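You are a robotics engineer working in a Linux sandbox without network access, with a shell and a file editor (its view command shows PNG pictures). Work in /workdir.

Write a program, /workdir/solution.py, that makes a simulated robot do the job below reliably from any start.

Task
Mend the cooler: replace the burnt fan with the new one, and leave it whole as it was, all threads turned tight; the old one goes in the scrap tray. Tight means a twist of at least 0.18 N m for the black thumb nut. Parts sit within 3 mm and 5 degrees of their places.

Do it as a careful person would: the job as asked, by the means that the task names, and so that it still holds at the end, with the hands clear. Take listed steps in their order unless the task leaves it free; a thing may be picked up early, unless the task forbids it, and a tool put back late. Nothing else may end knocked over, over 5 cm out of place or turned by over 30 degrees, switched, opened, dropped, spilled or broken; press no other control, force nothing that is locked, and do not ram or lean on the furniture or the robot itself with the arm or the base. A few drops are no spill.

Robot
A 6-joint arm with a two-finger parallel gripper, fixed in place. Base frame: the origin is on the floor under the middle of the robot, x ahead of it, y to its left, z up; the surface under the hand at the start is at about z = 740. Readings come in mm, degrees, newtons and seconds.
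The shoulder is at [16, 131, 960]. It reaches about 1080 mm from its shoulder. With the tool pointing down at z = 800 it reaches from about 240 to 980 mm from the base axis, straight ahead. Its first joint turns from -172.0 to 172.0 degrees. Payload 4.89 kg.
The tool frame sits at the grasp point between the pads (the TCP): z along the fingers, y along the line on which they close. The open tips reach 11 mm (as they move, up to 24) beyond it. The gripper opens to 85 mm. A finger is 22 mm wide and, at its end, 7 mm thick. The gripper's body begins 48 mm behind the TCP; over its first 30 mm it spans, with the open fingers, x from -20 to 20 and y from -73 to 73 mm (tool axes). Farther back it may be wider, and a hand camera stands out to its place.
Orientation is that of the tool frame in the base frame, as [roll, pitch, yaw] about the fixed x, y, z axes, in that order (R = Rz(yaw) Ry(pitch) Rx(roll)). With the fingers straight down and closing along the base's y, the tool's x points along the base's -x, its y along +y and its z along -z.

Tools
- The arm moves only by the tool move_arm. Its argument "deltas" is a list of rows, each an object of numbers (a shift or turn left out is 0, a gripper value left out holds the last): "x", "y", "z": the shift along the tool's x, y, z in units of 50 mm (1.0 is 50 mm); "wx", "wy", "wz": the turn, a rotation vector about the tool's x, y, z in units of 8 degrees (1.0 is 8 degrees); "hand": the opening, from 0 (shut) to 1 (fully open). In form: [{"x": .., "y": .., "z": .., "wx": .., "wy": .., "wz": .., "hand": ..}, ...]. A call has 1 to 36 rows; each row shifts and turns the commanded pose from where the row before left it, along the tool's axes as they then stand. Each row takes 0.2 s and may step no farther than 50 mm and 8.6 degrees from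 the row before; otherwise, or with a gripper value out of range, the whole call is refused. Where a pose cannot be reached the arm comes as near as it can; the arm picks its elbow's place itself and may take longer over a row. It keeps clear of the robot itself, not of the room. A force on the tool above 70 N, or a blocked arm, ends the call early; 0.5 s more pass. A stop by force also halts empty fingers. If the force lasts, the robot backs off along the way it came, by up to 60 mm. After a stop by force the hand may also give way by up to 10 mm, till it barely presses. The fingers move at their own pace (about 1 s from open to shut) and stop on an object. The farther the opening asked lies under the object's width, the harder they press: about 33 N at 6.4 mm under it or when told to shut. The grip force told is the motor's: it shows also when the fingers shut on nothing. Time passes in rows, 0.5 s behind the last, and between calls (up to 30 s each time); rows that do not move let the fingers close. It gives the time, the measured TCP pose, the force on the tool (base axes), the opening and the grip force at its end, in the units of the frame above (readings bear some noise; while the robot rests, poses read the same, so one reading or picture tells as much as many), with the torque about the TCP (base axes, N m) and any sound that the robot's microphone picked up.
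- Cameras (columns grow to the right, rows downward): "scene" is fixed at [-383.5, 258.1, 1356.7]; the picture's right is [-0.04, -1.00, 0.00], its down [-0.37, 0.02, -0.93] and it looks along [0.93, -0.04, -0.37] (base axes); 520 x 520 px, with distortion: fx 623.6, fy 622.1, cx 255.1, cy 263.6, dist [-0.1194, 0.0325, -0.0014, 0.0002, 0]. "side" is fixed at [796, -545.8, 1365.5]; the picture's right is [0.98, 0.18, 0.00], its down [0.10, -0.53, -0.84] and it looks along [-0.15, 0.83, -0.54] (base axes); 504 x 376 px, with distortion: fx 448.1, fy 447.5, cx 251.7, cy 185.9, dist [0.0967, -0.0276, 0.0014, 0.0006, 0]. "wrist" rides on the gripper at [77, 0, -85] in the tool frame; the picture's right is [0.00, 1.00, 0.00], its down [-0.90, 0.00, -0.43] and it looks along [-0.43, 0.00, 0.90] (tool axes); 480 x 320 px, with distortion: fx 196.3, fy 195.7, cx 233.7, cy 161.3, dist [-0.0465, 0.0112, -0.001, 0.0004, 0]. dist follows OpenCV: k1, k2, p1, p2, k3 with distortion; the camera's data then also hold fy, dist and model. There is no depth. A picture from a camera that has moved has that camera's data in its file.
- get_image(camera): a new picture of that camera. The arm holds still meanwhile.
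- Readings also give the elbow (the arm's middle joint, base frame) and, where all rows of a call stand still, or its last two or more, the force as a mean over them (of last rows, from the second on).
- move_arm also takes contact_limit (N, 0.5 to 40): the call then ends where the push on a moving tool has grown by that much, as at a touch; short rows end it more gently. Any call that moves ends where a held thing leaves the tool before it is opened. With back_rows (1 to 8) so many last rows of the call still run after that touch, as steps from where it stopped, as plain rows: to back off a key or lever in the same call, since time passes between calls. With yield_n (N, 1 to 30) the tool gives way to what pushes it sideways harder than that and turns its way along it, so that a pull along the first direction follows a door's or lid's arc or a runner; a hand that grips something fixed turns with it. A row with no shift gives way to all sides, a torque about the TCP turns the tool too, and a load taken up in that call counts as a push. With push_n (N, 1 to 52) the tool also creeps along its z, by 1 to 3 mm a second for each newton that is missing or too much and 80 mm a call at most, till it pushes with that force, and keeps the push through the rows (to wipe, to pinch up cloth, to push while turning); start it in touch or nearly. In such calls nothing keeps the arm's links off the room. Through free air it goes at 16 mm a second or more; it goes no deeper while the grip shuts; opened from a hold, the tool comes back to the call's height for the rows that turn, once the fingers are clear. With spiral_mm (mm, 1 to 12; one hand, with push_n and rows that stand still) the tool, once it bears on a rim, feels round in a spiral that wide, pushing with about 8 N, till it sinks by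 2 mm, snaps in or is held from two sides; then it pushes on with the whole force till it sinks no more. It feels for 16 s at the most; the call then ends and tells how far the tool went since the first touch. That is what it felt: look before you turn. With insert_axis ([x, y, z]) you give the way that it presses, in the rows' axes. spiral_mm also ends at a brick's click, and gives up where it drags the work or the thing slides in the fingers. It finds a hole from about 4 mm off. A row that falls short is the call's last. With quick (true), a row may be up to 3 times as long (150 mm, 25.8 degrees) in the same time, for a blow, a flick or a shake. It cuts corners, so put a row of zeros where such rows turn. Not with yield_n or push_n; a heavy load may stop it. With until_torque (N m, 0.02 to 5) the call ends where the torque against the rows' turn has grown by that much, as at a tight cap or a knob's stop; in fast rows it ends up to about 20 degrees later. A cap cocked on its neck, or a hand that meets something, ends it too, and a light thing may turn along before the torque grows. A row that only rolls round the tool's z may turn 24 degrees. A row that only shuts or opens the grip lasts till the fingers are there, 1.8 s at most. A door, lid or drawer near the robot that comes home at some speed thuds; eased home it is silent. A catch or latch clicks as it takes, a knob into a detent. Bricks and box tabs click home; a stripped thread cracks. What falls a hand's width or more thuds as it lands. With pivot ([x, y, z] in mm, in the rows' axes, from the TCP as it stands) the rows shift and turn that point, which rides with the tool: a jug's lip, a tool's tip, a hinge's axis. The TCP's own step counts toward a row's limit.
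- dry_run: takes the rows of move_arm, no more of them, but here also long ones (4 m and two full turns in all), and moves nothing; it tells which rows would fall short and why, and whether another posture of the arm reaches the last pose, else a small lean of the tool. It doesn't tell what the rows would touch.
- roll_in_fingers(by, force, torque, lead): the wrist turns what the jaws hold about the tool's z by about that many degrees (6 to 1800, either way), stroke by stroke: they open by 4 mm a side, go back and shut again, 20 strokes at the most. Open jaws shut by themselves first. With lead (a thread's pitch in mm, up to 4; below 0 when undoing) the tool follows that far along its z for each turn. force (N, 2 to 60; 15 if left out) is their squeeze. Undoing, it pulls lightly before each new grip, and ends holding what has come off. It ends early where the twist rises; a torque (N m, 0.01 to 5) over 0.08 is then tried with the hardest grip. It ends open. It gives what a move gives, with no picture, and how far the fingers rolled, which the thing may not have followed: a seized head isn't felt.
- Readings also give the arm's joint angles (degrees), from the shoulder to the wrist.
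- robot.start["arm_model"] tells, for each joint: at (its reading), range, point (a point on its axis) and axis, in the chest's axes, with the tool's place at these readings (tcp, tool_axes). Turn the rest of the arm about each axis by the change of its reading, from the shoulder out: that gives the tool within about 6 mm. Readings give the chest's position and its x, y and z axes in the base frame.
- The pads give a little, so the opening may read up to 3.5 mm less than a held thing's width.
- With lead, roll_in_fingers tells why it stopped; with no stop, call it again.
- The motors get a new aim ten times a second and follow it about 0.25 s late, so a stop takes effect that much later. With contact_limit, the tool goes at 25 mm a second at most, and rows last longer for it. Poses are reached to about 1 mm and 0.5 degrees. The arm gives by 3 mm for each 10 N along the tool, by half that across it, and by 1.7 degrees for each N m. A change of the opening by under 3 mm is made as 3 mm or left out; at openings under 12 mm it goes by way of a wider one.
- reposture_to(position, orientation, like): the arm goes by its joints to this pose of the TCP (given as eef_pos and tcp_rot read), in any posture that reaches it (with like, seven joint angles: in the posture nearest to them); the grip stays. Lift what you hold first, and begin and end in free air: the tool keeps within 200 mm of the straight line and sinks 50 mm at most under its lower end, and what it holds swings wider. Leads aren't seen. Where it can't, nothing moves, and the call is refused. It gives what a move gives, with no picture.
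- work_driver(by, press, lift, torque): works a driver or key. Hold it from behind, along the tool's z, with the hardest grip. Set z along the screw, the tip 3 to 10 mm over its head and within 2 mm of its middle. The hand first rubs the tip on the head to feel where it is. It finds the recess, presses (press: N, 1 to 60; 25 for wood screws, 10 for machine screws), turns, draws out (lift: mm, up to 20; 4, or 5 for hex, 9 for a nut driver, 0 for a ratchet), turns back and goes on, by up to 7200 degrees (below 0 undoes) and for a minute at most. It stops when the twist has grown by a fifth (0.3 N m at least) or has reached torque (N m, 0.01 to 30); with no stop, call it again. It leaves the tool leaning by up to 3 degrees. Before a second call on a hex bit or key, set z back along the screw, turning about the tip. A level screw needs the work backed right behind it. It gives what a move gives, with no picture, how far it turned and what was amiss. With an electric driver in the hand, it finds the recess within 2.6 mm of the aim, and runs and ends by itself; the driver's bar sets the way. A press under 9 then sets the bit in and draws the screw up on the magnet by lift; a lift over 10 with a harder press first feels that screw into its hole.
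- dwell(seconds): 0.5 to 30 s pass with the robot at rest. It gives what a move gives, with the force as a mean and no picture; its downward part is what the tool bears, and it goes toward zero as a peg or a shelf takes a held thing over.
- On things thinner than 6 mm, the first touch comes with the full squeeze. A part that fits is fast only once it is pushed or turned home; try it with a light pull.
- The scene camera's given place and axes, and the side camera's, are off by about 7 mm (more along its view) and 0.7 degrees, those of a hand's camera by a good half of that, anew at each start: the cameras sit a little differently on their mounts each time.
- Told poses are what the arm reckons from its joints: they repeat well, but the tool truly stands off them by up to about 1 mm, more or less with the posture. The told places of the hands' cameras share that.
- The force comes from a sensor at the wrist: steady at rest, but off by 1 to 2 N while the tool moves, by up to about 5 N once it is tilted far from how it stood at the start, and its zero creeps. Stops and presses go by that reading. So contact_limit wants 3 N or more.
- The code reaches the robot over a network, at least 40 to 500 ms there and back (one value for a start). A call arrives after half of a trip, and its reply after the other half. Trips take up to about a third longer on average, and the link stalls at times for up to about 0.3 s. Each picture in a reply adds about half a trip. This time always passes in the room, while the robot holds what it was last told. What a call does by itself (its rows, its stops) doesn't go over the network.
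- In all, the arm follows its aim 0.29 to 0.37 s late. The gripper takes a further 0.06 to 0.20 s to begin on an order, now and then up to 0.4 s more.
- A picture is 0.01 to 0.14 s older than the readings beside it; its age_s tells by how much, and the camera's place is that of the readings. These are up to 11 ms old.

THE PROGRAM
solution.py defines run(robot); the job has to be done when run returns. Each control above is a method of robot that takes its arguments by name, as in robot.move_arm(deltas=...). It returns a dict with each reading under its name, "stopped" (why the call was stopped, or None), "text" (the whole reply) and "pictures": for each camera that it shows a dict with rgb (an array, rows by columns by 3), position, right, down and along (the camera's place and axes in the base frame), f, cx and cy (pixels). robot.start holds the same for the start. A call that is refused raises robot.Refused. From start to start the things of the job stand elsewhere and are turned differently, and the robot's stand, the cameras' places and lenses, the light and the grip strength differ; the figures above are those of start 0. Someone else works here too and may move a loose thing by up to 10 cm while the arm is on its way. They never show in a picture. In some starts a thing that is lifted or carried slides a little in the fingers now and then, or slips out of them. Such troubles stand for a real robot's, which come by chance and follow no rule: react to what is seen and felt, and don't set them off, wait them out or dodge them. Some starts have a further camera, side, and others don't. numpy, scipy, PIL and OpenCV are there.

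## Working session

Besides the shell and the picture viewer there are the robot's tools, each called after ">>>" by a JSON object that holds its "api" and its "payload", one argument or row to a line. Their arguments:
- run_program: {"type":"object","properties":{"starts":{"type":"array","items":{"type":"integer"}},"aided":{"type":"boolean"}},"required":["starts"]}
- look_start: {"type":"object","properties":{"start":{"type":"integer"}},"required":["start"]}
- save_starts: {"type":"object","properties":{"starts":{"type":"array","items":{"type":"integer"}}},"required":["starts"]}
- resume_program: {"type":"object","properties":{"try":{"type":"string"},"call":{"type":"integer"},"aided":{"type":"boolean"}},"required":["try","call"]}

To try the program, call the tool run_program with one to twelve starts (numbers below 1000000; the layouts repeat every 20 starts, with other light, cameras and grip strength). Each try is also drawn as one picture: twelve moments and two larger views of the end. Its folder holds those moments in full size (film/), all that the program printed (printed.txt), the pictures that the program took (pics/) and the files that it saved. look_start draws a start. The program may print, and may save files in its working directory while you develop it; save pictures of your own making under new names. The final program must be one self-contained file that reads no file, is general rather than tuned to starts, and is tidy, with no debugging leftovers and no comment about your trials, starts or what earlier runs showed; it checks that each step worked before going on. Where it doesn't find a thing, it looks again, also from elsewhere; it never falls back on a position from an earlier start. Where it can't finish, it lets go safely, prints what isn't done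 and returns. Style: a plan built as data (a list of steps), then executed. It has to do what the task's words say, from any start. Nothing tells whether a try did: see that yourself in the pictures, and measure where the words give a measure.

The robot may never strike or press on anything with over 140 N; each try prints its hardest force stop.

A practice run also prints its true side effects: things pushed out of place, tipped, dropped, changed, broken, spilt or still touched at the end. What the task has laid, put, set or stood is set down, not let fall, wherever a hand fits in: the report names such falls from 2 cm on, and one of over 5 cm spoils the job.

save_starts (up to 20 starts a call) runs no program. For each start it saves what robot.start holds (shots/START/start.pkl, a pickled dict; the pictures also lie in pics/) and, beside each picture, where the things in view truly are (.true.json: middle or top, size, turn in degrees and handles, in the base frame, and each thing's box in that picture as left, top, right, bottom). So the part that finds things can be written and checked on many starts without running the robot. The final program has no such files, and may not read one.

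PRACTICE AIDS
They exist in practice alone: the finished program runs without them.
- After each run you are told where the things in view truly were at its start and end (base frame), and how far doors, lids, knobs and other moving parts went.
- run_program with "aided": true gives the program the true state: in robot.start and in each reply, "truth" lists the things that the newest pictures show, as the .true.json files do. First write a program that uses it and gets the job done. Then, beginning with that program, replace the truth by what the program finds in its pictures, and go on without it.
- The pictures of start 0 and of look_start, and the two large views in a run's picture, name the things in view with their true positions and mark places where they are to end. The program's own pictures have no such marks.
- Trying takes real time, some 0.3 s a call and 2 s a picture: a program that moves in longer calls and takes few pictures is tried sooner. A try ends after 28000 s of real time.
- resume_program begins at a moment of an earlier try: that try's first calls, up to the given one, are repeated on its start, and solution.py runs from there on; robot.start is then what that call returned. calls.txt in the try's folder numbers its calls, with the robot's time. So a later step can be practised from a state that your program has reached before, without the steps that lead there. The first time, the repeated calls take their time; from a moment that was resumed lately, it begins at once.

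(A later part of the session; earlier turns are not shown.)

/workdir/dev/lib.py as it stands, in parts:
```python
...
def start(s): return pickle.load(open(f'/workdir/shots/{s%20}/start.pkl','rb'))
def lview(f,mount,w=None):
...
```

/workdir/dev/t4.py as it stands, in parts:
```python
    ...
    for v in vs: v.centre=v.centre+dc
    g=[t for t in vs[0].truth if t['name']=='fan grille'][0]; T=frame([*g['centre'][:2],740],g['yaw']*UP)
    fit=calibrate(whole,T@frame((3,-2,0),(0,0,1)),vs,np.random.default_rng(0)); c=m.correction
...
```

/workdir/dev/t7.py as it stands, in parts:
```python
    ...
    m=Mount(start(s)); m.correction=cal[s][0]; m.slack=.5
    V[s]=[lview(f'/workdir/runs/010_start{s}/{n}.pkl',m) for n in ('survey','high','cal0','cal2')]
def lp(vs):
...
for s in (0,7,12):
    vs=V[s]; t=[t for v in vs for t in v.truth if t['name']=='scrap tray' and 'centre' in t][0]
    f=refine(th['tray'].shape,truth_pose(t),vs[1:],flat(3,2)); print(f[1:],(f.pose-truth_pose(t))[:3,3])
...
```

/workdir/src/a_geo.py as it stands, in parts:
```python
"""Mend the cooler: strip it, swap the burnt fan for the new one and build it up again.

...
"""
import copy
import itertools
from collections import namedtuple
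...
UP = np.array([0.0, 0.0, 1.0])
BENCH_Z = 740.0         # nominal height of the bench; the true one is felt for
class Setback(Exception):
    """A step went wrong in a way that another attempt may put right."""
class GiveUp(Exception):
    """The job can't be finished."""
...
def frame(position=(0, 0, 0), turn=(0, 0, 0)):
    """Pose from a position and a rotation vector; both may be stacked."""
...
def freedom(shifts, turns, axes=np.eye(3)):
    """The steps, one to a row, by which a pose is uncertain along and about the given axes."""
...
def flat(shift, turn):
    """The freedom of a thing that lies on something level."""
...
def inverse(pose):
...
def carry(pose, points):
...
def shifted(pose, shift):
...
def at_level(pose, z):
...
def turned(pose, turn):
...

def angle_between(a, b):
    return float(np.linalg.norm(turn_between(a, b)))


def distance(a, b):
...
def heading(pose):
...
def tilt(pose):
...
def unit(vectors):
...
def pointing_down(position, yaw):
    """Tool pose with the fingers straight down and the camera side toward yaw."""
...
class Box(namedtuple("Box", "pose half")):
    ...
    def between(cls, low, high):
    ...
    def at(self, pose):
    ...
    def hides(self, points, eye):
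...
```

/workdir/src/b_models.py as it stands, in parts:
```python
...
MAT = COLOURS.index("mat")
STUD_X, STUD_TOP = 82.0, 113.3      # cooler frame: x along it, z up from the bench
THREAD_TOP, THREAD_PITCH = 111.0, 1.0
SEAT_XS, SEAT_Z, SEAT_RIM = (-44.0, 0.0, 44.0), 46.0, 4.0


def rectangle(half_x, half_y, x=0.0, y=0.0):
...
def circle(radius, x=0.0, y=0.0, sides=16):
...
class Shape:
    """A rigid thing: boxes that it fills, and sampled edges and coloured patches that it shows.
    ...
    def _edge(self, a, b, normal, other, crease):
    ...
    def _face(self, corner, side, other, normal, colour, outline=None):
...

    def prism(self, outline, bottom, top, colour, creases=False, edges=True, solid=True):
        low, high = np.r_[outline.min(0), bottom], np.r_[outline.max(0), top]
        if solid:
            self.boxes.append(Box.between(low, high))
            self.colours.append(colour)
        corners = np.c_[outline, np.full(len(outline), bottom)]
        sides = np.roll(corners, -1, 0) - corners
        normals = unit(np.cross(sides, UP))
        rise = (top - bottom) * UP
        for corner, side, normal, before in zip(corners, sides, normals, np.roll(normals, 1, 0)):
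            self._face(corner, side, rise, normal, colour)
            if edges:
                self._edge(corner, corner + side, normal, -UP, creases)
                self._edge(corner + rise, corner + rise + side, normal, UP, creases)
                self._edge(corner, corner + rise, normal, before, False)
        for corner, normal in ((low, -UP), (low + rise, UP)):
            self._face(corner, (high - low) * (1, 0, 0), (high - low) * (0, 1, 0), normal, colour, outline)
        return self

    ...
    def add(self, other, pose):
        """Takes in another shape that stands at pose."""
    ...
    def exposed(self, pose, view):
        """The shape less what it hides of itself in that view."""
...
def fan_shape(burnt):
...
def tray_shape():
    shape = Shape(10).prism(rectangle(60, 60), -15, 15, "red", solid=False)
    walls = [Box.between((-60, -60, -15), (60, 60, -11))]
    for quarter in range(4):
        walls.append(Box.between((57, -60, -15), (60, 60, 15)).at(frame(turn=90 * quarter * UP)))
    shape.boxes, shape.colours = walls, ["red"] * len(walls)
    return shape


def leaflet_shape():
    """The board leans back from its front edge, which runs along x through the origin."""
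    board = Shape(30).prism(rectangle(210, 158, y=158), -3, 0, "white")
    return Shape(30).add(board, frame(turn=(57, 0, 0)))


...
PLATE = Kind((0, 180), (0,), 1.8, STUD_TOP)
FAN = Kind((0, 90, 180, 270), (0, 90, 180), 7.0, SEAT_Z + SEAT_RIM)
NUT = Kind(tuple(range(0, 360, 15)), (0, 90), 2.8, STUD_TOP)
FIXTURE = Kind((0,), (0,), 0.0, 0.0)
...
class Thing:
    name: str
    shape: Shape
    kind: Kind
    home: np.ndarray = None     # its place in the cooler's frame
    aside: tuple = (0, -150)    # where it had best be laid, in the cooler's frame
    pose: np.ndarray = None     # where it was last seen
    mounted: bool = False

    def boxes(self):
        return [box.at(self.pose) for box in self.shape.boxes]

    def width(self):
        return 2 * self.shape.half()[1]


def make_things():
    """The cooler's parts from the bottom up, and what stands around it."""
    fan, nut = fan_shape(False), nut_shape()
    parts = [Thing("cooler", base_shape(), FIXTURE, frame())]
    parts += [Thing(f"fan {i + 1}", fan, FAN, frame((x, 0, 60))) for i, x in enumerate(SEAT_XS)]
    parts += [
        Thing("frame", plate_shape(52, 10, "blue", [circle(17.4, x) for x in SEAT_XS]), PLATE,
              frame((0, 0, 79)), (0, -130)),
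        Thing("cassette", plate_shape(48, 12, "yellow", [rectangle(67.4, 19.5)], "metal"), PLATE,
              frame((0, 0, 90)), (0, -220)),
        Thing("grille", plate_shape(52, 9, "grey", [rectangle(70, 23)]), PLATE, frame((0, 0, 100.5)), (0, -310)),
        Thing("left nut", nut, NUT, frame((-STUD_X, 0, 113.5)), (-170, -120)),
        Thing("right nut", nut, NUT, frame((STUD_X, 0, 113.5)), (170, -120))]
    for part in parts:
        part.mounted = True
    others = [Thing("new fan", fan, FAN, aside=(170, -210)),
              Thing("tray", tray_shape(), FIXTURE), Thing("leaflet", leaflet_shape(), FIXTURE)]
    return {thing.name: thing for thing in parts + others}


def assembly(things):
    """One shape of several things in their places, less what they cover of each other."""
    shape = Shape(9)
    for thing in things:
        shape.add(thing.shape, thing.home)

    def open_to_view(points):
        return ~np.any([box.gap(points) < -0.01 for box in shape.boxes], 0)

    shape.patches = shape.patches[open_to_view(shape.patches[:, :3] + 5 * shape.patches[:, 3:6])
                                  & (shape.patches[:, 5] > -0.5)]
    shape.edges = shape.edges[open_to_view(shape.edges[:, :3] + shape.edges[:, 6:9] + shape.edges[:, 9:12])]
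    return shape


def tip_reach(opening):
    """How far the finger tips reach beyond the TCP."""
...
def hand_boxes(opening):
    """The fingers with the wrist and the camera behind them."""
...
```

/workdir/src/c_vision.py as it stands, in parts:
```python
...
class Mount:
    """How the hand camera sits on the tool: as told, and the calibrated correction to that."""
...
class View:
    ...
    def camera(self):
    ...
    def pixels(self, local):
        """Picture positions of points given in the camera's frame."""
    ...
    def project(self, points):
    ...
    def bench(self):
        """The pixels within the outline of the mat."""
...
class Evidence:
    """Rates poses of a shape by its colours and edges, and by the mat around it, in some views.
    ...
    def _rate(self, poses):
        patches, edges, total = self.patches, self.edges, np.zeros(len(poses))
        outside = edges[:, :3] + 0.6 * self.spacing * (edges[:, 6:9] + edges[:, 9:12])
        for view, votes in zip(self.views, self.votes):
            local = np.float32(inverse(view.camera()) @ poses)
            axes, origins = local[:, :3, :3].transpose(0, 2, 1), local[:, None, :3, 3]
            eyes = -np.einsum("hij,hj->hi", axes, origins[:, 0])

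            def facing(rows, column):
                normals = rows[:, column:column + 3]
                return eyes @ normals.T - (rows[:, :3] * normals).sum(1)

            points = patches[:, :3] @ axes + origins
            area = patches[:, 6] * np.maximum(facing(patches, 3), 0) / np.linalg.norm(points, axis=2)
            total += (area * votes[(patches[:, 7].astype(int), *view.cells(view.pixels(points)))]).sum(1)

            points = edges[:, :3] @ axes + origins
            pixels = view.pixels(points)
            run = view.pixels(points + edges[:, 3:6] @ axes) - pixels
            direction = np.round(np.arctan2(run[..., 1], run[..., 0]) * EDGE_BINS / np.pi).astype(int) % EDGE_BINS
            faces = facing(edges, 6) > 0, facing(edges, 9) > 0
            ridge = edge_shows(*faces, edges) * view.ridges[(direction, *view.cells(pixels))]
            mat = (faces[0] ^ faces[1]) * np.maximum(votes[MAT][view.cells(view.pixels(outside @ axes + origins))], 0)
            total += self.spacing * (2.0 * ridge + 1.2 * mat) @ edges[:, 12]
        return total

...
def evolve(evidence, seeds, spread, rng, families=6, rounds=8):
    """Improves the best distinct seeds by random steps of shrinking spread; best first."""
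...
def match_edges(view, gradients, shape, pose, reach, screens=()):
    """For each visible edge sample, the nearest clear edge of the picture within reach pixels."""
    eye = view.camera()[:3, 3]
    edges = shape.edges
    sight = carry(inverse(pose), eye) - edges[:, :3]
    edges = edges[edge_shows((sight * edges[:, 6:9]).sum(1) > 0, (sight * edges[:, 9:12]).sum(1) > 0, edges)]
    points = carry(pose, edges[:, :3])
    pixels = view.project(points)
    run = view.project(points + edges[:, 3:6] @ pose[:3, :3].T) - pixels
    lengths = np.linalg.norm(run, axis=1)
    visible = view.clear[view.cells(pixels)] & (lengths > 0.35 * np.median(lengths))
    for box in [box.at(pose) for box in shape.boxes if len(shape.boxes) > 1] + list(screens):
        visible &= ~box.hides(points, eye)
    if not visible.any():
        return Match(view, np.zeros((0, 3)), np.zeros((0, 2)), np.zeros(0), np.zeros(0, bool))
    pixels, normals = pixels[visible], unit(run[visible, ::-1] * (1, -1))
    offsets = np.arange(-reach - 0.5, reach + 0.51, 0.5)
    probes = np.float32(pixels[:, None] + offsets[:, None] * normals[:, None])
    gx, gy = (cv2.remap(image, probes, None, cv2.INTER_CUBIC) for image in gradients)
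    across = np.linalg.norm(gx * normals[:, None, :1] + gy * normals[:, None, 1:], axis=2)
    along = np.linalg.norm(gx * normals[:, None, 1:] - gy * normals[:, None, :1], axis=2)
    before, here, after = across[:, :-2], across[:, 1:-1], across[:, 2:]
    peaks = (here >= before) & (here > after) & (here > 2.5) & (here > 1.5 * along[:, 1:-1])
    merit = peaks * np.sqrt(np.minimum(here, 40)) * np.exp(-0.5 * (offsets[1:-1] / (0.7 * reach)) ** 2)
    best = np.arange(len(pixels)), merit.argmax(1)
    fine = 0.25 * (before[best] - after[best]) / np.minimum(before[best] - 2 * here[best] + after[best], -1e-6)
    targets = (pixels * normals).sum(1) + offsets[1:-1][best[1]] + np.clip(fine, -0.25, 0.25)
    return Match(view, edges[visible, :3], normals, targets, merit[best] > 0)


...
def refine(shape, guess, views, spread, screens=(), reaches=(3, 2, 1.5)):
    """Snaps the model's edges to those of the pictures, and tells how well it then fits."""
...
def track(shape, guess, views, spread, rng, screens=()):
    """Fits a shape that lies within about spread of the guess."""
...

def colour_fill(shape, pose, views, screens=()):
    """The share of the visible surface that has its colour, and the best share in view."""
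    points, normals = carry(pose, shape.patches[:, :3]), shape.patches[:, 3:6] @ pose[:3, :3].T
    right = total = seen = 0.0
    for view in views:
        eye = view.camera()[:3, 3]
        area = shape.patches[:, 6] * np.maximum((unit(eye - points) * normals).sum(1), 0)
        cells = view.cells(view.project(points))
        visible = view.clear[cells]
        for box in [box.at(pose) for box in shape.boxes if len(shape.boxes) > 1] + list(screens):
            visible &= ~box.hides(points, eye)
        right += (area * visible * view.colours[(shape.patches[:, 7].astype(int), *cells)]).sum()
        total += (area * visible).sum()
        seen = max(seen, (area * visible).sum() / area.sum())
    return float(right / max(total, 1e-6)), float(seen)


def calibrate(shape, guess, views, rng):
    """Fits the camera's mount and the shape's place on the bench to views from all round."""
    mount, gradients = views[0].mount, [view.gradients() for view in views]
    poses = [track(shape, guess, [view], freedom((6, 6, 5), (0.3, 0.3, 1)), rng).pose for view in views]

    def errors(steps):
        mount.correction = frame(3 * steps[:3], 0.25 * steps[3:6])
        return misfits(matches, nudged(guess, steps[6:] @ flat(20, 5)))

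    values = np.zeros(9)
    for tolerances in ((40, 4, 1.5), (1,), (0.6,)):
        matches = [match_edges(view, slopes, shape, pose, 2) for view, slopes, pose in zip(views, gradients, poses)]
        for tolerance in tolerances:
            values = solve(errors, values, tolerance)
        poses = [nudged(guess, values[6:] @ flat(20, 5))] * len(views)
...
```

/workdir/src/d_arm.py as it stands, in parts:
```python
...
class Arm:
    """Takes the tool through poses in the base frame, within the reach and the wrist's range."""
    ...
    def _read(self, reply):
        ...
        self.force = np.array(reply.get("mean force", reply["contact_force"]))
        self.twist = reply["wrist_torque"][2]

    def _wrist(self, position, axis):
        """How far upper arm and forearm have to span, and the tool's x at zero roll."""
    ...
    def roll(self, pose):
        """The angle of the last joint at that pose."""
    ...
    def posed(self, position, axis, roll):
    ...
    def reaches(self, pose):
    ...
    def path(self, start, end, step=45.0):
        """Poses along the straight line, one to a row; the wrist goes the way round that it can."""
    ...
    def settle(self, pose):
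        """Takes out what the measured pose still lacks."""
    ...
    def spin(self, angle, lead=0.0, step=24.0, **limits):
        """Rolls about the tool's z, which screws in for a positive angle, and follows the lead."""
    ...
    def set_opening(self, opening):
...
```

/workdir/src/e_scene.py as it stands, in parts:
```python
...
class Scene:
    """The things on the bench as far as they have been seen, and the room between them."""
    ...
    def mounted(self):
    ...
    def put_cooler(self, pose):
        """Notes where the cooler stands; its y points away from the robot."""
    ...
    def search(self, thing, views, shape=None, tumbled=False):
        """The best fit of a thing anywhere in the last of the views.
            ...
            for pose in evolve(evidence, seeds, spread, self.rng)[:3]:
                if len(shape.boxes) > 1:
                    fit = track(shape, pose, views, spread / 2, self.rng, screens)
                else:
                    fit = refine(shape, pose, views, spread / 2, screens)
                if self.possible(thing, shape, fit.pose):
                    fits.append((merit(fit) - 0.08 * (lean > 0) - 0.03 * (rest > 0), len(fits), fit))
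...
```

View /workdir/v/a.png

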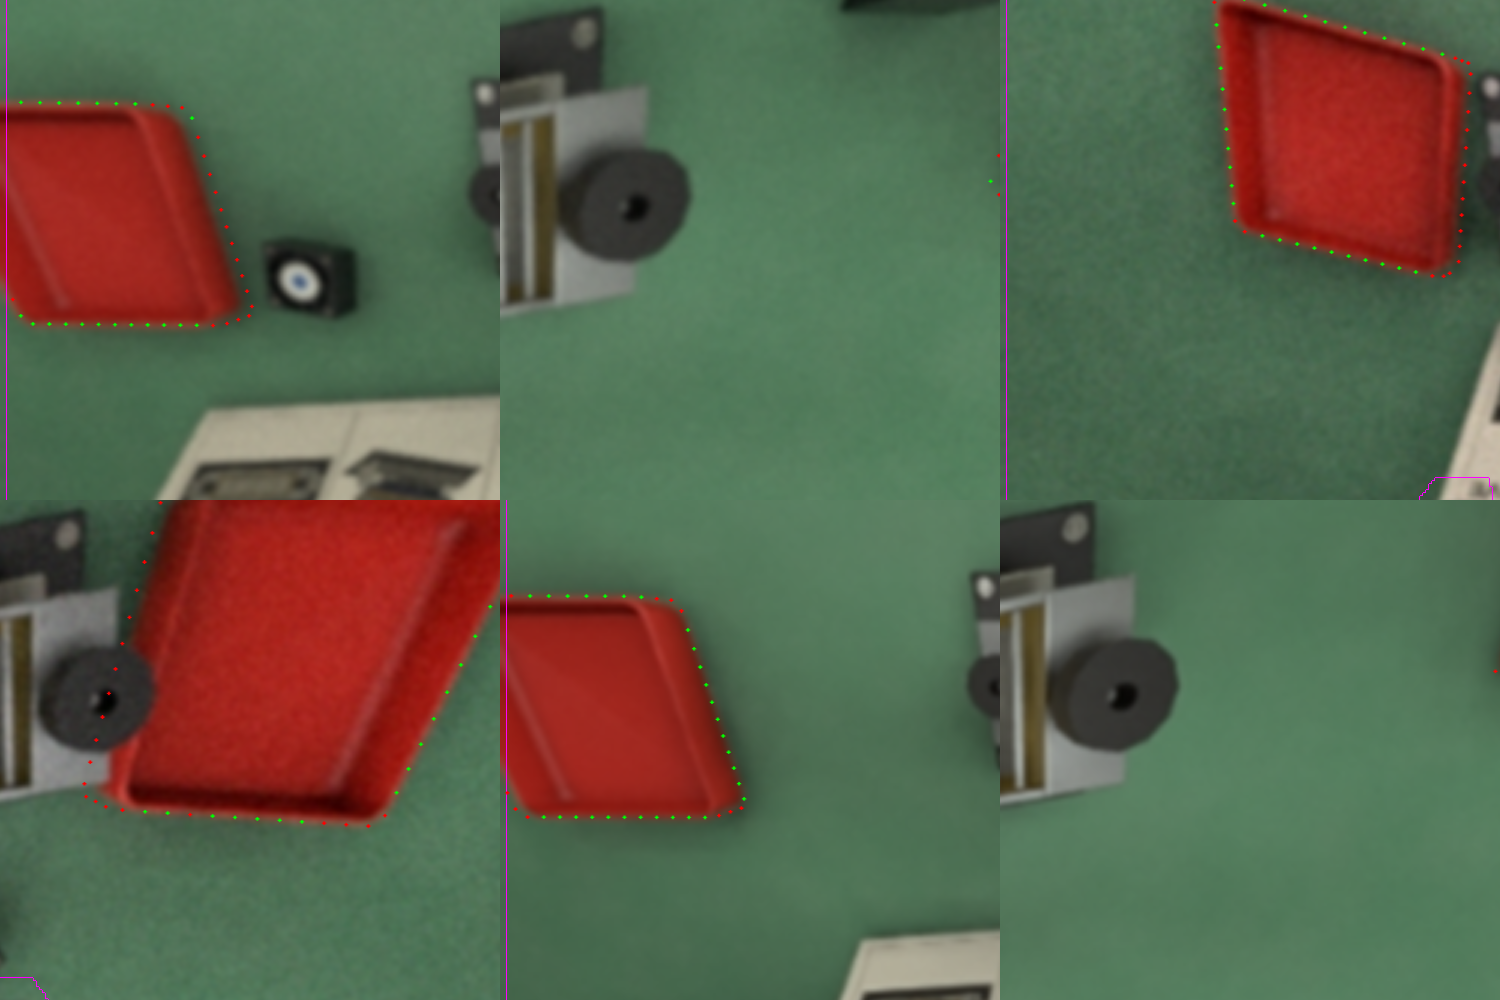

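View /workdir/start0/pics/000_side.png

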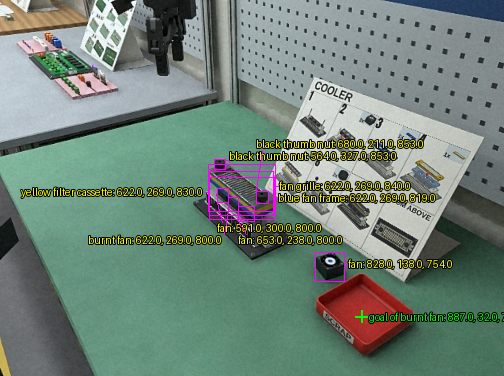

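```bash
cd /workdir && python3 - <<'E'
s=open('src/b_models.py').read()
s=s.replace("def prism(self, outline, bottom, top, colour, creases=False, edges=True, solid=True):","def prism(self, outline, bottom, top, colour, creases=False, edges=True, taper=1.0):")
s=s.replace('''        if solid:
            self.boxes.append(Box.between(low, high))
            self.colours.append(colour)
        corners = np.c_[outline, np.full(len(outline), bottom)]
        sides = np.roll(corners, -1, 0) - corners
        normals = unit(np.cross(sides, UP))
        rise = (top - bottom) * UP
        for corner, side, normal, before in zip(corners, sides, normals, np.roll(normals, 1, 0)):
            self._face(corner, side, rise, normal, colour)
            if edges:
                self._edge(corner, corner + side, normal, -UP, creases)
                self._edge(corner + rise, corner + rise + side, normal, UP, creases)
                self._edge(corner, corner + rise, normal, before, False)
        for corner, normal in ((low, -UP), (low + rise, UP)):
''','''        self.boxes.append(Box.between(low, high))
        self.colours.append(colour)
        lower, upper = np.insert(taper * outline, 2, bottom, 1), np.insert(outline, 2, top, 1)
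        normals = unit(np.cross(np.roll(lower, -1, 0) - lower, upper - lower))
        for i, normal in enumerate(normals):
            j = (i + 1) % len(outline)
            self._face(lower[i], lower[j] - lower[i], upper[i] - lower[i], normal, colour)
            if edges:
                self._edge(lower[i], lower[j], normal, -UP, creases)
                self._edge(upper[i], upper[j], normal, UP, creases)
                self._edge(lower[i], upper[i], normal, normals[i - 1], False)
        for corner, normal in ((low, -UP), (low + (top - bottom) * UP, UP)):
''')
s=s.replace('''    shape = Shape(10).prism(rectangle(60, 60), -15, 15, "red", solid=False)
''','''    rim = np.array([(-54, -60), (54, -60), (60, -54), (60, 54), (54, 60), (-54, 60), (-60, 54), (-60, -54)], float)
    shape = Shape(8).prism(rim, -15, 15, "red", taper=0.94)
''')
s=s.replace('''    board = Shape(30).prism(rectangle(210, 158, y=158), -3, 0, "white")
    return Shape(30).add(board, frame(turn=(57, 0, 0)))''','''    board = Shape(14).prism(rectangle(210, 153, y=153), -2, 0, "white")
    return Shape(14).add(board, frame(turn=(60, 0, 0)))''')
open('src/b_models.py','w').write(s)
s=open('src/c_vision.py').read()
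a=s.index('def colour_fill'); b=s.index('def calibrate')
s=s[:a]+'''def colour_fill(shape, pose, views, screens=()):
    """The share of the visible surface that has its colour, and the best share in view."""
    right = total = seen = 0.0
    for view in views:
        eye, patches = view.camera()[:3, 3], shape.exposed(pose, view).patches
        points, normals = carry(pose, patches[:, :3]), patches[:, 3:6] @ pose[:3, :3].T
        area = patches[:, 6] * np.maximum((unit(eye - points) * normals).sum(1), 0)
        cells = view.cells(view.project(points))
        visible = view.clear[cells]
        for box in screens:
            visible &= ~box.hides(points, eye)
        right += (area * visible * view.colours[(patches[:, 7].astype(int), *cells)]).sum()
        total += (area * visible).sum()
        seen = max(seen, (area * visible).sum() / area.sum())
    return float(right / max(total, 1e-6)), float(seen)


'''+s[b:]
s=s.replace('''    edges = shape.edges
''','''    edges = shape.exposed(pose, view).edges
''')
s=s.replace("for box in [box.at(pose) for box in shape.boxes if len(shape.boxes) > 1] + list(screens):","for box in screens:")
open('src/c_vision.py','w').write(s)
E
cat > dev/t6.py <<'E'
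from lib import *
ims=[]
for s in [0,1,2,3,4,5,6,7,8,12,13,14]:
    m=Mount(start(s)); sc=Scene(); whole=assembly(sc.mounted())
    sv,hi=[lview(f'/workdir/runs/010_start{s}/{n}.pkl',m) for n in ('survey','high')]
    tr={t['name']:t for t in sv.truth+hi.truth if 'centre' in t and not(t['name']=='fan' and t['centre'][2]>780)}
    out=[]
    def show(n,f,t):
        if f.pose is None: out.append(n+' None'); return
        P=f.pose@frame((0,94,0)) if n=='leaflet' else f.pose
        out.append('%s %.2f %.2f %.2f '%(n,*f[1:])+(str(np.round(P[:2,3]-t['centre'][:2]))+' %.1f'%((heading(f.pose)-t['yaw']+45)%90-45) if t else ''))
    for v in (sv,hi):
        f=sc.search(sc.cooler,[v],whole); show('c',f,tr.get('fan grille'))
    sc.put_cooler(f.pose)
    for n,k in (('leaflet','leaflet'),('tray','scrap tray')):
        th=sc.things[n]; f=sc.search(th,[sv,hi] if n=='leaflet' else [hi]); show(n,f,tr.get(k)); th.pose=f.pose
    print(s,' | '.join(out))
E
cd dev && time python3 t6.py
```

```text
0 c 0.38 0.86 1.00 [ 1. -3.] 0.7 | c 0.80 0.89 1.00 [ 2. -4.] -0.1 | leaflet 0.73 0.84 0.50 [-0. -7.] -0.7 | tray 0.96 1.00 0.85 [-1. -3.] -0.8
1 c 0.79 0.96 1.00 [-2.  2.] 0.4 | c 0.84 0.90 1.00 [-3.  1.] 0.3 | leaflet 0.60 0.75 0.60 [-5. 29.] 0.1 | tray 0.77 1.00 1.00 [-3.  6.] -1.1
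2 c 0.88 0.92 0.95 [ 3. -3.] -0.2 | c 0.86 0.93 1.00 [ 4. -4.] -0.3 | leaflet 0.69 0.79 0.49 [-0. 15.] 0.2 | tray 0.97 1.00 0.92 
3 c 0.80 0.91 1.00 [3. 3.] 0.1 | c 0.83 0.94 1.00 [4. 2.] -0.0 | leaflet 0.24 0.68 0.41 [-21.  16.] 7.2 | tray 0.93 1.00 1.00 [2. 4.] -0.0
4 c 0.63 0.88 1.00 [4. 0.] 0.1 | c 0.88 0.93 1.00 [ 3. -0.] 0.2 | leaflet 0.66 0.80 0.36 [-4. 21.] -0.3 | tray 0.89 1.00 1.00 [3. 2.] 0.1
5 c 0.74 0.87 1.00 [-5. -2.] -0.1 | c 0.88 0.89 1.00 [-2. -7.] -0.1 | leaflet 0.94 0.81 0.44 [ -2. -10.] -0.5 | tray 1.00 1.00 0.89 [-3. -7.] -0.2
6 c 0.75 0.85 1.00 [-0.  4.] 0.0 | c 0.85 0.92 1.00 [-1.  5.] 0.2 | leaflet 0.26 0.76 0.44 [-7. 33.] 1.2 | tray 0.89 1.00 0.96 
7 c 0.70 0.85 1.00 [-5. -4.] -0.2 | c 0.76 0.91 1.00 [-3. -3.] -0.2 | leaflet 0.83 0.80 0.55 [-7. -5.] -0.5 | tray 0.93 1.00 1.00 [-4. -1.] 0.3
8 c 0.74 0.92 0.99 [-2. -2.] 0.2 | c 0.89 0.92 1.00 [-4. -1.] 0.2 | leaflet 0.53 0.73 0.67 [-9. 24.] 0.0 | tray 0.97 1.00 1.00 [-2. -1.] 0.3
12 c 0.83 0.93 1.00 [-5. -6.] -0.1 | c 0.88 0.92 1.00 [-4. -5.] -0.2 | leaflet 0.62 0.81 0.44 [-9. -7.] -2.1 | tray 0.82 0.99 0.94 
13 c 0.67 0.93 1.00 [-6.  1.] 0.1 | c 0.85 0.92 1.00 [-7.  2.] 0.1 | leaflet 0.75 0.79 0.48 [-6.  1.] 0.1 | tray 1.00 1.00 0.89 
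14 c 0.82 0.93 0.95 [ 4. -1.] 0.1 | c 0.88 0.92 1.00 [ 2. -0.] 0.2 | leaflet 0.70 0.79 0.40 [ 3. 52.] -0.1 | tray 0.79 1.00 0.94 
real	1m1.165s
user	1m0.856s
sys	0m0.240s
```

```bash
cd /workdir && python3 - <<'E'
s=open('src/c_vision.py').read()
s=s.replace('''        outside = edges[:, :3] + 0.6 * self.spacing * (edges[:, 6:9] + edges[:, 9:12])
''','''        outward = 0.6 * self.spacing * (edges[:, 6:9] + edges[:, 9:12])
''')
s=s.replace('''            mat = (faces[0] ^ faces[1]) * np.maximum(votes[MAT][view.cells(view.pixels(outside @ axes + origins))], 0)
            total += self.spacing * (2.0 * ridge + 1.2 * mat) @ edges[:, 12]
''','''            outside, inside = (votes[MAT][view.cells(view.pixels(points + side * outward @ axes))] for side in (1, -1))
            contrast = (faces[0] ^ faces[1]) * np.maximum(outside, 0) * np.maximum(-inside, 0)
            total += self.spacing * (2.0 * ridge + 1.5 * contrast) @ edges[:, 12]
''')
open('src/c_vision.py','w').write(s)
s=open('src/e_scene.py').read()
s=s.replace('''                if len(shape.boxes) > 1:
                    fit = track(shape, pose, views, spread / 2, self.rng, screens)
                else:
                    fit = refine(shape, pose, views, spread / 2, screens)
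''','''                fit = track(shape, pose, views, spread / 2, self.rng, screens)
''')
open('src/e_scene.py','w').write(s)
E
cd dev && time python3 t6.py
```

```text
0 c 0.65 0.85 1.00 [ 1. -4.] -0.0 | c 0.81 0.89 1.00 [ 2. -4.] -0.1 | leaflet 0.85 0.84 0.50 [ 2. -1.] -0.4 | tray 0.92 1.00 0.85 [ 2. -5.] -0.3
1 c 0.79 0.96 1.00 [-2.  2.] 0.4 | c 0.84 0.91 1.00 [-3.  1.] 0.3 | leaflet 0.99 0.79 0.59 [-5.  3.] 0.1 | tray 0.77 1.00 1.00 [-3.  6.] -1.1
2 c 0.88 0.93 0.95 [ 3. -3.] -0.2 | c 0.86 0.93 1.00 [ 4. -4.] -0.3 | leaflet 0.88 0.82 0.46 [ -1. -11.] 0.2 | tray 0.97 1.00 0.92 
3 c 0.81 0.91 1.00 [4. 2.] -0.0 | c 0.84 0.93 1.00 [4. 2.] -0.0 | leaflet 0.99 0.83 0.36 [1. 1.] -0.0 | tray 0.93 1.00 1.00 [2. 4.] 0.0
4 c 0.64 0.88 1.00 [ 4. -0.] 0.1 | c 0.88 0.93 1.00 [ 3. -0.] 0.2 | leaflet 0.61 0.80 0.40 [  4. -36.] -0.3 | tray 0.89 1.00 1.00 [3. 2.] 0.1
5 c 0.74 0.87 1.00 [-5. -2.] -0.1 | c 0.88 0.89 1.00 [-2. -7.] -0.1 | leaflet 0.94 0.81 0.44 [ -2. -10.] -0.5 | tray 1.00 1.00 0.89 [-3. -7.] -0.2
6 c 0.76 0.85 1.00 [0. 3.] 0.0 | c 0.86 0.92 1.00 [-1.  5.] 0.2 | leaflet 0.65 0.82 0.44 [-6. -2.] -0.2 | tray 0.89 1.00 0.96 
7 c 0.70 0.85 1.00 [-4. -5.] -0.3 | c 0.78 0.90 1.00 [-3. -3.] -0.2 | leaflet 0.90 0.80 0.55 [-7. -5.] -0.5 | tray 0.93 1.00 1.00 [-4. -1.] 0.3
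8 c 0.76 0.92 0.99 [-2. -3.] 0.1 | c 0.89 0.92 1.00 [-4. -1.] 0.3 | leaflet 0.96 0.78 0.63 [-6.  0.] 0.4 | tray 0.97 1.00 1.00 [-2. -2.] 0.3
12 c 0.83 0.93 1.00 [-5. -6.] -0.1 | c 0.88 0.92 1.00 [-4. -5.] -0.2 | leaflet 0.86 0.78 0.42 [ -5. -14.] -0.5 | tray 0.79 0.99 0.96 
13 c 0.70 0.92 1.00 [-6.  0.] 0.1 | c 0.85 0.92 1.00 [-7.  2.] 0.1 | leaflet 0.97 0.79 0.46 [-10.   2.] 0.0 | tray 0.96 1.00 0.89 
14 c 0.80 0.94 0.95 [ 4. -1.] 0.1 | c 0.88 0.92 1.00 [ 2. -0.] 0.3 | leaflet 0.92 0.81 0.48 [-4.  0.] -0.1 | tray 0.79 1.00 0.94 
real	1m24.062s
user	1m23.674s
sys	0m0.218s
```

```bash
cd /workdir && python3 - <<'E'
s=open('src/b_models.py').read()
s=s.replace('''    pose: np.ndarray = None     # where it was last seen
    mounted: bool = False
''','''    pose: np.ndarray = None     # where it lies, if that is known
    hint: np.ndarray = None     # where to begin looking for it
    mounted: bool = False
''')
s=s.replace('''        return 2 * self.shape.half()[1]
''','''        return 2 * self.shape.half()[1]

    def variants(self, pose):
        """The poses that can't be told from this one."""
        return [pose @ frame(turn=yaw * UP) for yaw in self.kind.yaws]
''')
open('src/b_models.py','w').write(s)
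E
cat > src/e_scene.py <<'E'
# ---------------------------------------------------------------------------- what is where

NO_FIT = Fit(None, 0.0, 0.0, 0.0)


def convincing(fit):
    return fit.support > 0.5 and fit.fill > 0.55 and fit.seen > 0.33


def merit(fit):
    return fit.support * fit.fill * min(1, 1.6 * fit.seen)


def foot(shape, pose):
    """The height of the shape's lowest point."""
    return min(box.at(pose).corners()[:, 2].min() for box in shape.boxes)


class Scene:
    """The things on the bench as far as they have been seen, and the room between them."""
    CELLS = np.stack(np.meshgrid(np.arange(100.0, 1100, 10), np.arange(-800.0, 800, 10), indexing="ij"), -1)

    def __init__(self):
        self.things = make_things()
        self.cooler, self.tray = self.things["cooler"], self.things["tray"]
        self.bench = BENCH_Z
        self.mat = np.zeros(self.CELLS.shape[:2], bool)
        self.rng = np.random.default_rng(0)

    def known(self, *ignored):
        return [thing for thing in self.things.values() if thing.pose is not None and thing not in ignored]

    def obstacles(self, *ignored):
        return [box for thing in self.known(*ignored) for box in thing.boxes()]

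    def mounted(self):
        return [thing for thing in self.things.values() if thing.mounted]

    def home(self, thing):
        return self.cooler.pose @ thing.home

    def put_cooler(self, pose):
        for thing in self.mounted():
            thing.pose = at_level(pose, self.bench) @ thing.home

    def at_home(self, thing, pose):
        home = self.home(thing)
        return distance(pose, home) < 2.5 and min(angle_between(other, home) for other in thing.variants(pose)) < 4

    def in_tray(self, pose):
        return self.tray.pose is not None and (np.abs(carry(inverse(self.tray.pose), pose[:3, 3])) < (46, 46, 25)).all()

    def floor(self, pose):
        return self.bench + TRAY_FLOOR * self.in_tray(pose)

    def resting(self, thing, pose):
        """The pose squared up with the floor under it, or None if the thing doesn't lie flat there."""
        axis = np.abs(pose[2, :3]).argmax()
        normal = pose[:3, axis] * np.sign(pose[2, axis])
        level = turned(pose, rotation_onto(normal, UP))
        drop = foot(thing.shape, level) - self.floor(pose)
        flat_enough = normal[2] > np.cos(np.arctan(5 / thing.shape.half().max()))
        return shifted(level, -drop * UP) if flat_enough and abs(drop) < 6 else None

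    def note(self, thing, pose):
        """Notes where a loose thing lies, with its y as level as its symmetry allows."""
        if pose[2, 2] < -0.7 and 180 not in thing.kind.rests:
            pose = pose @ frame(turn=(180, 0, 0))
        if abs(pose[2, 2]) < 0.7:
            pose = min(thing.variants(pose), key=lambda variant: abs(variant[2, 1]))
        resting = self.resting(thing, pose)
        thing.pose = pose if resting is None else resting
        thing.hint = thing.pose[:3, 3]

    def chart(self, view):
        """Notes where the view shows bare mat."""
        cells = view.cells(view.project(np.insert(self.CELLS, 2, self.bench, -1)))
        self.mat |= view.clear[cells] & (view.colours[MAT][cells] > 0.5)

    def clearance(self, boxes, poses, ignored=(), spacing=7.0):
        """How near boxes that ride on the poses come to the things (up to 40), and to the bench."""
        skin = np.vstack([box.skin(max(spacing, box.half.min() / 2)) for box in boxes])
        points = np.vstack([carry(pose, skin) for pose in poses])
        gap = 40.0
        for box in self.obstacles(*ignored):
            gap = box.gap(points[points[:, 2] < box.corners()[:, 2].max() + gap]).min(initial=gap)
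        return float(gap), float(points[:, 2].min() - self.bench)

    def free_spots(self, thing):
        """Level poses on bare mat before the cooler with room for the thing, the best first."""
        points = np.insert(self.CELLS, 2, self.bench + 5, -1)
        free = self.mat.copy()
        for box in self.obstacles(thing):
            free &= box.gap(points) > 28
        offsets = np.stack(np.meshgrid(np.arange(-450.0, 451, 10), np.arange(-450.0, -99, 10)), -1).reshape(-1, 2)
        outline = Box(frame(), thing.shape.half() * (1, 1, 0) + (4, 4, 0)).skin(15)
        for offset in offsets[np.argsort(np.linalg.norm(offsets - thing.aside, axis=1))]:
            spot = self.cooler.pose @ frame((*offset, 0))
            cells = np.round((carry(spot, outline)[:, :2] - self.CELLS[0, 0]) / 10).astype(int)
            if (cells >= 0).all() and (cells < free.shape).all() and free[tuple(cells.T)].all():
                yield spot

    def tray_spots(self):
        offsets = sorted(itertools.product((0, -13, 13, -26, 26), repeat=2), key=lambda offset: np.hypot(*offset))
        return [at_level(self.tray.pose, self.bench + TRAY_FLOOR) @ frame((*offset, 0)) for offset in offsets]

    def search(self, thing, views, shape=None, tumbled=False):
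        """The best fit of a thing anywhere in the last of the views.

        A thing that may have tumbled is sought on all its sides, leaning, and on top of the cooler.
        """
        shape, screens = shape or thing.shape, self.obstacles(thing)
        evidence = Evidence(shape, views, self.known(thing), bench_only=True)
        size, slack = float(shape.half().max()), views[-1].mount.slack
        rests = thing.kind.rests if tumbled else (0,)
        trials = [(rest, self.bench, 0) for rest in rests]
        if tumbled:
            top = max(part.pose[2, 3] + part.shape.half()[2] for part in self.mounted() if part.kind in (PLATE, FAN))
            trials += [(rest, level, 12) for rest in rests for level in (self.bench + 15, top)]
        fits = [(0.0, -1, NO_FIT)]
        for rest, level, lean in trials:
            resting = frame(turn=(0, rest, 0))
            turns = frame(turn=self.rng.normal(size=(3000, 3)) * (lean, lean, 0))
            turns = turns @ frame(turn=self.rng.uniform(0, 360, (3000, 1)) * UP) @ resting
            seeds = evidence.seeds(turns, level - foot(shape, resting), self.rng)
            if level > self.bench + 40:
                seeds[::2, :2, 3] = carry(self.cooler.pose, self.rng.uniform(-1, 1, (1500, 3)) * (100, 35, 0))[:, :2]
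            shift, turn = 4 + size / 10, min(14, 4 + 300 / size)
            spread = freedom((shift, shift, 0.7 * lean + slack / 2), (lean, lean, turn))
            for pose in evolve(evidence, seeds, spread, self.rng)[:3]:
                fit = track(shape, pose, views, spread / 2, self.rng, screens)
                if thing.kind is FIXTURE or abs(min(self.clearance(shape.boxes, [fit.pose], [thing]))) < 6:
                    fits.append((merit(fit) - 0.08 * (lean > 0) - 0.03 * (rest > 0), len(fits), fit))
        return max(fits)[-1]


E
cat > src/f_hand.py <<'E'
# ---------------------------------------------------------------------------- handling things

Grasp = namedtuple("Grasp", "tool in_hand")

HOVER = 45.0                    # from where the last straight stretch of the way begins
PITCH_RANGE = (-50.0, 30.0)     # how far the hand can lean close to the bench: camera up, camera down


def outward_lean(point, angle):
    """The rotation vector that swings a tool, pointing down at the point, to point away from the robot."""
    return angle * np.cross(unit(point * (1, 1, 0)), UP)


def grip_pitch(in_hand):
    """By how much the tool is pitched about the closing line from standing square on the held thing."""
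    back = -inverse(in_hand)[:3, 2]
    return float(np.degrees(np.arctan2(back[0], back[2])))


class Hand:
    """Travels, looks, and takes and sets down things."""

    def __init__(self, robot):
        self.arm, self.scene = Arm(robot), Scene()
        self.held, self.in_hand = None, None

    def load(self, tool=np.eye(4)):
        return [box.at(tool @ self.in_hand) for box in self.held.shape.boxes] if self.held else []

    def follow(self, poses, **options):
        """Goes through the poses, minding the held thing; tells whether it went without a stop."""
        arrived = self.arm.follow(poses, **options)
        if self.held and (self.arm.let_slip or self.arm.opening < self.held.width() - 6):
            thing, self.held = self.held, None
            thing.hint = self.arm.pose[:3, 3]
            raise Setback(f"the {thing.name} slipped from the fingers")
        return arrived

    def move(self, pose, step=30.0, **options):
        return self.follow(self.arm.path(self.arm.aim, pose, step), **options)

    def travel(self, goal, opening=None):
        """Goes to the goal over whatever stands in between, no higher than it has to."""
        arm, step = self.arm, 26.0 if self.held else 45.0
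        riders = hand_boxes(max(arm.opening, opening or 0)) + self.load()
        for level, sloping in itertools.product(np.arange(self.scene.bench + 60, 1160, 12), (False, True)):
            first, last = (at_level(pose, max(pose[2, 3], level)) for pose in (arm.aim, goal))
            last = goal if sloping else last
            crossing = [first] + arm.path(first, last, 18)
            if all(map(arm.reaches, crossing[1:])):
                gap, height = self.scene.clearance(riders, crossing, spacing=14)
                if gap > 16 and height > 43:
                    legs = [leg for leg in ((arm.aim, first), (first, last), (last, goal))
                            if distance(*leg) + angle_between(*leg) > 0.05]
                    if not self.follow([pose for leg in legs for pose in arm.path(*leg, step)], opening=opening):
                        raise Setback("the hand was stopped on its way")
                    return
        raise Setback("there is no clear way for the hand")

    def lower(self, goal, force=5.0, beyond=4.0):
        """Goes down until it touches something; tells how far above the goal it ended."""
        near = shifted(goal, 13 * UP)
        if self.arm.aim[2, 3] < near[2, 3] or self.move(near, 5, contact_limit=force):
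            self.move(shifted(goal, -beyond * UP), 2, contact_limit=force)
        return self.arm.pose[2, 3] - goal[2, 3]

    def rise(self, height):
        """Goes straight up, as far as the arm reaches."""
        steps = self.arm.path(self.arm.aim, shifted(self.arm.aim, height * UP), 12)
        self.follow(list(itertools.takewhile(self.arm.reaches, steps)))

    def look(self):
        view = self.arm.look()
        if not self.held and self.scene.cooler.pose is not None:
            self.scene.chart(view)
        return view

    def look_at(self, point, height, yaw=None):
        """A picture from about that height over the point, or None if the hand can't get there."""
        yaw = heading(self.arm.aim) if yaw is None else yaw
        riders = hand_boxes(self.arm.opening) + self.load()
        for more, lean, turn in itertools.product((0, 50, 100), (0, 10, 20, 30, -12, -25), (0, 30, -30, 90, -90, 180)):
            pose = frame(point, outward_lean(point, lean)) @ pointing_down((0, 0, height + more), yaw + turn) @ frame((-25, 0, 0))
            if self.arm.reaches(pose) and self.scene.clearance(riders, [pose], spacing=14)[0] > 25:
                self.travel(pose, None if self.held else Arm.FULL_OPENING)
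                return self.look()
        return None

    def find(self, thing, tumbled=True):
        """Looks for a thing where it was last, then in widening circles; a second view has to bear it out."""
        scene, thing.pose = self.scene, None
        tumbled = tumbled and thing.kind is not FIXTURE
        centre, yaw = np.r_[thing.hint[:2], scene.bench], heading(self.arm.aim)
        for radius, count, height in ((0, 1, 190), (0, 3, 260), (180, 6, 280), (400, 9, 330)):
            for angle in yaw + 360 * np.arange(count) / count + 90 * (count == 3):
                view = self.look_at(carry(frame(centre, angle * UP), np.array([radius, 0, 0])), height, None if radius else angle)
                fit = scene.search(thing, [view], tumbled=tumbled) if view else NO_FIT
                if merit(fit) > 0.25:
                    closer = self.look_at(fit.pose[:3, 3], 110 + thing.shape.half().max(), heading(self.arm.aim) + 75)
                    fit = scene.search(thing, [view, closer], tumbled=tumbled) if closer else fit
                    if convincing(fit):
                        scene.note(thing, fit.pose)
                        return
        raise GiveUp(f"the {thing.name} is nowhere to be seen")

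    def confirm(self, thing):
        """Checks in a new picture that a loose thing lies where it was, and notes its exact place."""
        scene = self.scene
        lying = scene.resting(thing, thing.pose) is not None
        spread = flat(3, 3) if lying else freedom((2, 2, 2), (2, 2, 2))
        screens = scene.obstacles(thing) + self.load(self.arm.pose)
        fit = track(thing.shape, thing.pose, [self.look()], spread, scene.rng, screens)
        if not convincing(fit):
            thing.hint, thing.pose = thing.pose[:3, 3], None
            raise Setback(f"the {thing.name} is not where it was")
        scene.note(thing, fit.pose)

    def grasps(self, thing, pitches):
        """All ways to grip the thing across its y, pitched so about that line from the side that is up."""
        reach, half = tip_reach(thing.width()), thing.shape.half()
        for pose, pitch in itertools.product(thing.variants(thing.pose), pitches):
            side = 90 * round(np.degrees(np.arctan2(pose[2, 0], pose[2, 2])) / 90)
            if abs(pose[2, 1]) > min(abs(variant[2, 1]) for variant in thing.variants(pose)) + (0.1 if side % 180 else 0.6):
                continue
            slants = [(half[0 if side % 180 else 2], pitch)]
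            if side:
                if (pitch < 0) != (side > 0) and side % 180:
                    continue
                slants.append((half[2 if side % 180 else 0] + 2, sum(PITCH_RANGE) - pitch))
            spare = 2.0 if side else thing.kind.spare
            depth = min((height - spare - 11 * abs(np.sin(np.radians(slant)))) / np.cos(np.radians(slant))
                        for height, slant in slants)
            tool = frame(turn=(0, side + pitch, 0)) @ pointing_down((0, 0, reach - depth), 0)
            yield Grasp(pose @ tool, inverse(tool))

    def choose_grasp(self, thing):
        """The squarest grasp with room for the hand; a thing that has tipped is gripped so that it can be stood up."""
        arm, boxes = self.arm, hand_boxes(thing.width() + 14)
        choices = [(0,), (-10, 10), (-20, 20), (-32,)] if tilt(thing.pose) < 45 else [PITCH_RANGE, (-35, 15), (-20, 0)]
        rated = []
        for pitches in choices:
            for grasp in self.grasps(thing, pitches):
                way = [grasp.tool @ frame((0, 0, -back)) for back in (3, 20, HOVER)]
                if all(map(arm.reaches, way + [grasp.tool, shifted(grasp.tool, HOVER * UP)])):
                    gap, height = self.scene.clearance(boxes, way, [thing])
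                    turning = abs(arm.roll(grasp.tool) - arm.roll(arm.aim)) / 150
                    if min(gap, height) > 0:
                        rated.append((min(gap, 14) - turning - abs(pitches[0]) / 20, len(rated), grasp))
            if rated and max(rated)[0] > 2:
                break
        if not rated:
            thing.hint, thing.pose = thing.pose[:3, 3], thing.pose if thing.mounted else None
            raise Setback(f"there is no room to grip the {thing.name}")
        return max(rated)[-1]

    def shut_on(self, thing):
        self.arm.set_opening(thing.width() - 10)
        if abs(self.arm.opening - thing.width() + 1) > 3.5:
            self.arm.set_opening(thing.width() + 14)
            thing.hint, thing.pose = thing.pose[:3, 3], thing.pose if thing.mounted else None
            raise Setback(f"the fingers missed the {thing.name}")

    def take(self, thing):
        """Grips a thing, watching it all the way down, and lifts it clear."""
        if self.held is thing:
            return
        if thing.pose is None:
            self.find(thing)
        grasp = self.choose_grasp(thing)
        self.travel(grasp.tool @ frame((0, 0, -HOVER)), thing.width() + 14)
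        for back in (HOVER, 0):
            if back == 0 and not self.move(grasp.tool, 5, contact_limit=6):
                raise Setback(f"the fingers met something on their way to the {thing.name}")
            if not thing.mounted:
                self.confirm(thing)
                tool = min((pose @ inverse(grasp.in_hand) for pose in thing.variants(thing.pose)),
                           key=lambda pose: angle_between(pose, grasp.tool))
                if distance(tool, grasp.tool) > 5 + back / 4:
                    raise Setback(f"the {thing.name} has shifted")
                grasp = grasp._replace(tool=tool)
            self.arm.settle(grasp.tool @ frame((0, 0, -back)))
        self.shut_on(thing)
        self.hold(thing, grasp.in_hand)

    def hold(self, thing, in_hand):
        """Lifts the gripped thing straight up: off the studs, or off the bench."""
        rise = self.scene.bench + STUD_TOP + 6 - foot(thing.shape, self.arm.pose @ in_hand) if thing.mounted else 20
        self.held, self.in_hand, thing.pose, thing.mounted = thing, in_hand, None, False
        if not self.move(shifted(self.arm.aim, max(rise, 12) * UP), 5, contact_limit=18):
            self.arm.rest()
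            if self.arm.force[2] < -12:
                raise Setback(f"the {thing.name} is caught")

    def check_hold(self):
        """Measures how the thing now sits in the fingers; tells whether that could be seen."""
        view, scene = self.look(), self.scene
        spread = freedom((1.5, 0.5, 4), (0.7, 2.5, 0.7), view.tool)
        fit = track(self.held.shape, view.tool @ self.in_hand, [view], spread, scene.rng)
        if convincing(fit):
            self.in_hand = inverse(view.tool) @ fit.pose
        return convincing(fit)

    def setting(self, spot, yaw, lean):
        """The tool pose that sets the held thing on the spot, as nearly upright as the hand can turn it."""
        pitch = grip_pitch(self.in_hand)
        side = 0 if abs(pitch) < 95 else 90 * np.sign(pitch)
        pose = spot @ frame(turn=yaw * UP) @ frame(turn=(0, np.clip(pitch - side, *PITCH_RANGE) - pitch, 0))
        pose = turned(pose, outward_lean(spot[:3, 3], lean))
        return shifted(pose, (spot[2, 3] - foot(self.held.shape, pose)) * UP) @ inverse(self.in_hand)

    def choose_setting(self, spots, leans=(0,)):
        arm, boxes = self.arm, hand_boxes(self.held.width() + 14)
        for lean in leans:
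            for spot in spots:
                options = [(spot, yaw, lean) for yaw in self.held.kind.yaws if yaw % 90 == 0]
                for option in sorted(options, key=lambda o: abs(arm.roll(self.setting(*o)) - arm.roll(arm.aim))):
                    way = [shifted(self.setting(*option), up * UP) for up in (8, 30, 70)]
                    if all(map(arm.reaches, way)) and self.scene.clearance(boxes + self.load(), way)[0] > 5:
                        return option
        raise Setback(f"there is no room to set the {self.held.name} down")

    def set_down(self, option):
        self.check_hold()
        tool = self.setting(*option)
        self.move(shifted(tool, HOVER * UP))
        if self.lower(tool, beyond=10) > 13:
            self.scene.mat[np.linalg.norm(self.scene.CELLS - tool[:2, 3], axis=-1) < self.held.shape.half().max()] = False
            raise Setback(f"something lies where the {self.held.name} was to go")
        thing = self.let_go()
        self.scene.note(thing, shifted(thing.pose, (option[0][2, 3] - foot(thing.shape, thing.pose)) * UP))
        self.confirm(thing)

    def park(self):
        """Lays the held thing on a free spot of the mat."""
        option = self.choose_setting(self.scene.free_spots(self.held))
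        self.travel(shifted(self.setting(*option), HOVER * UP))
        self.set_down(option)

    def let_go(self):
        thing, self.held = self.held, None
        thing.pose = self.arm.pose @ self.in_hand
        self.arm.set_opening(thing.width() + 14)
        self.move(self.arm.aim @ frame((0, 0, -HOVER)), 12)
        return thing

    def take_squarely(self, thing):
        """Takes a thing, and takes it afresh until it sits square and deep in the fingers."""
        for _ in range(5):
            self.take(thing)
            if self.check_hold() and self.holds_squarely():
                return
            self.park()
        raise Setback(f"the {thing.name} won't sit square in the fingers")

    def holds_squarely(self):
        thing = self.held
        slide = self.in_hand[2, 3] + thing.shape.half()[2] - thing.kind.spare - tip_reach(thing.width())
        return tilt(self.in_hand) > 174 and slide < (3 if thing.kind is NUT else 11)


E
cat > src/g_job.py <<'E'
# ---------------------------------------------------------------------------- the steps of the job

SURVEY_HEIGHT = 1100.0          # clear of everything on the bench
SURVEY_POINTS = ((680, 0), (600, 300), (600, -300), (430, 0), (400, 480), (400, -480))
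TIGHT = 0.18                    # N m
TWIST_AIM = 1.7 * TIGHT         # leaves room for the sensor's noise
STROKE = 2 * Arm.ROLL_LIMIT


class Mender(Hand):
    """Every step checks its own result, and may be begun again after a setback."""

    def __init__(self, robot):
        super().__init__(robot)
        self.things = self.scene.things
        self.views = []

    def find_cooler(self):
        arm, scene = self.arm, self.scene
        whole = assembly(scene.mounted())
        self.move(at_level(arm.aim, max(arm.aim[2, 3], SURVEY_HEIGHT)), opening=Arm.FULL_OPENING)
        for point in SURVEY_POINTS:
            self.move(pointing_down((*point, SURVEY_HEIGHT), 180), 45)
            first = self.look()
            fit = scene.search(scene.cooler, [first], whole)
            if merit(fit) < 0.25:
                continue
            pose = fit.pose if fit.pose[:2, 1] @ fit.pose[:2, 3] > 0 else turned(fit.pose, 180 * UP)
            over = at_level(pose, SURVEY_HEIGHT - 40)
            self.move(next(filter(arm.reaches, (over @ pointing_down((0, y, 0), -90) for y in range(50, -300, -25)))), 45)
            second = self.look()
            fit = track(whole, pose, [second], freedom((6, 6, 4), (0, 0, 1.5)), scene.rng)
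            if convincing(fit):
                scene.put_cooler(fit.pose)
                self.views = [first, second]
                for view in self.views:
                    scene.chart(view)
                return
            self.move(at_level(arm.aim, SURVEY_HEIGHT))
        raise GiveUp("the cooler is nowhere to be seen")

    def find_leaflet(self):
        """The leaflet only has to be kept clear of; the job goes on if there is none."""
        leaflet, over = self.things["leaflet"], self.arm.aim
        for turn in (50, -50, None):
            fit = self.scene.search(leaflet, self.views)
            if convincing(fit):
                leaflet.pose = fit.pose
                return
            if turn:
                self.move(turned(over, turn * UP))
                self.views.append(self.look())

    def feel_bench(self):
        spot = next(filter(self.arm.reaches, (pose @ pointing_down((0, 0, tip_reach(26)), -90)
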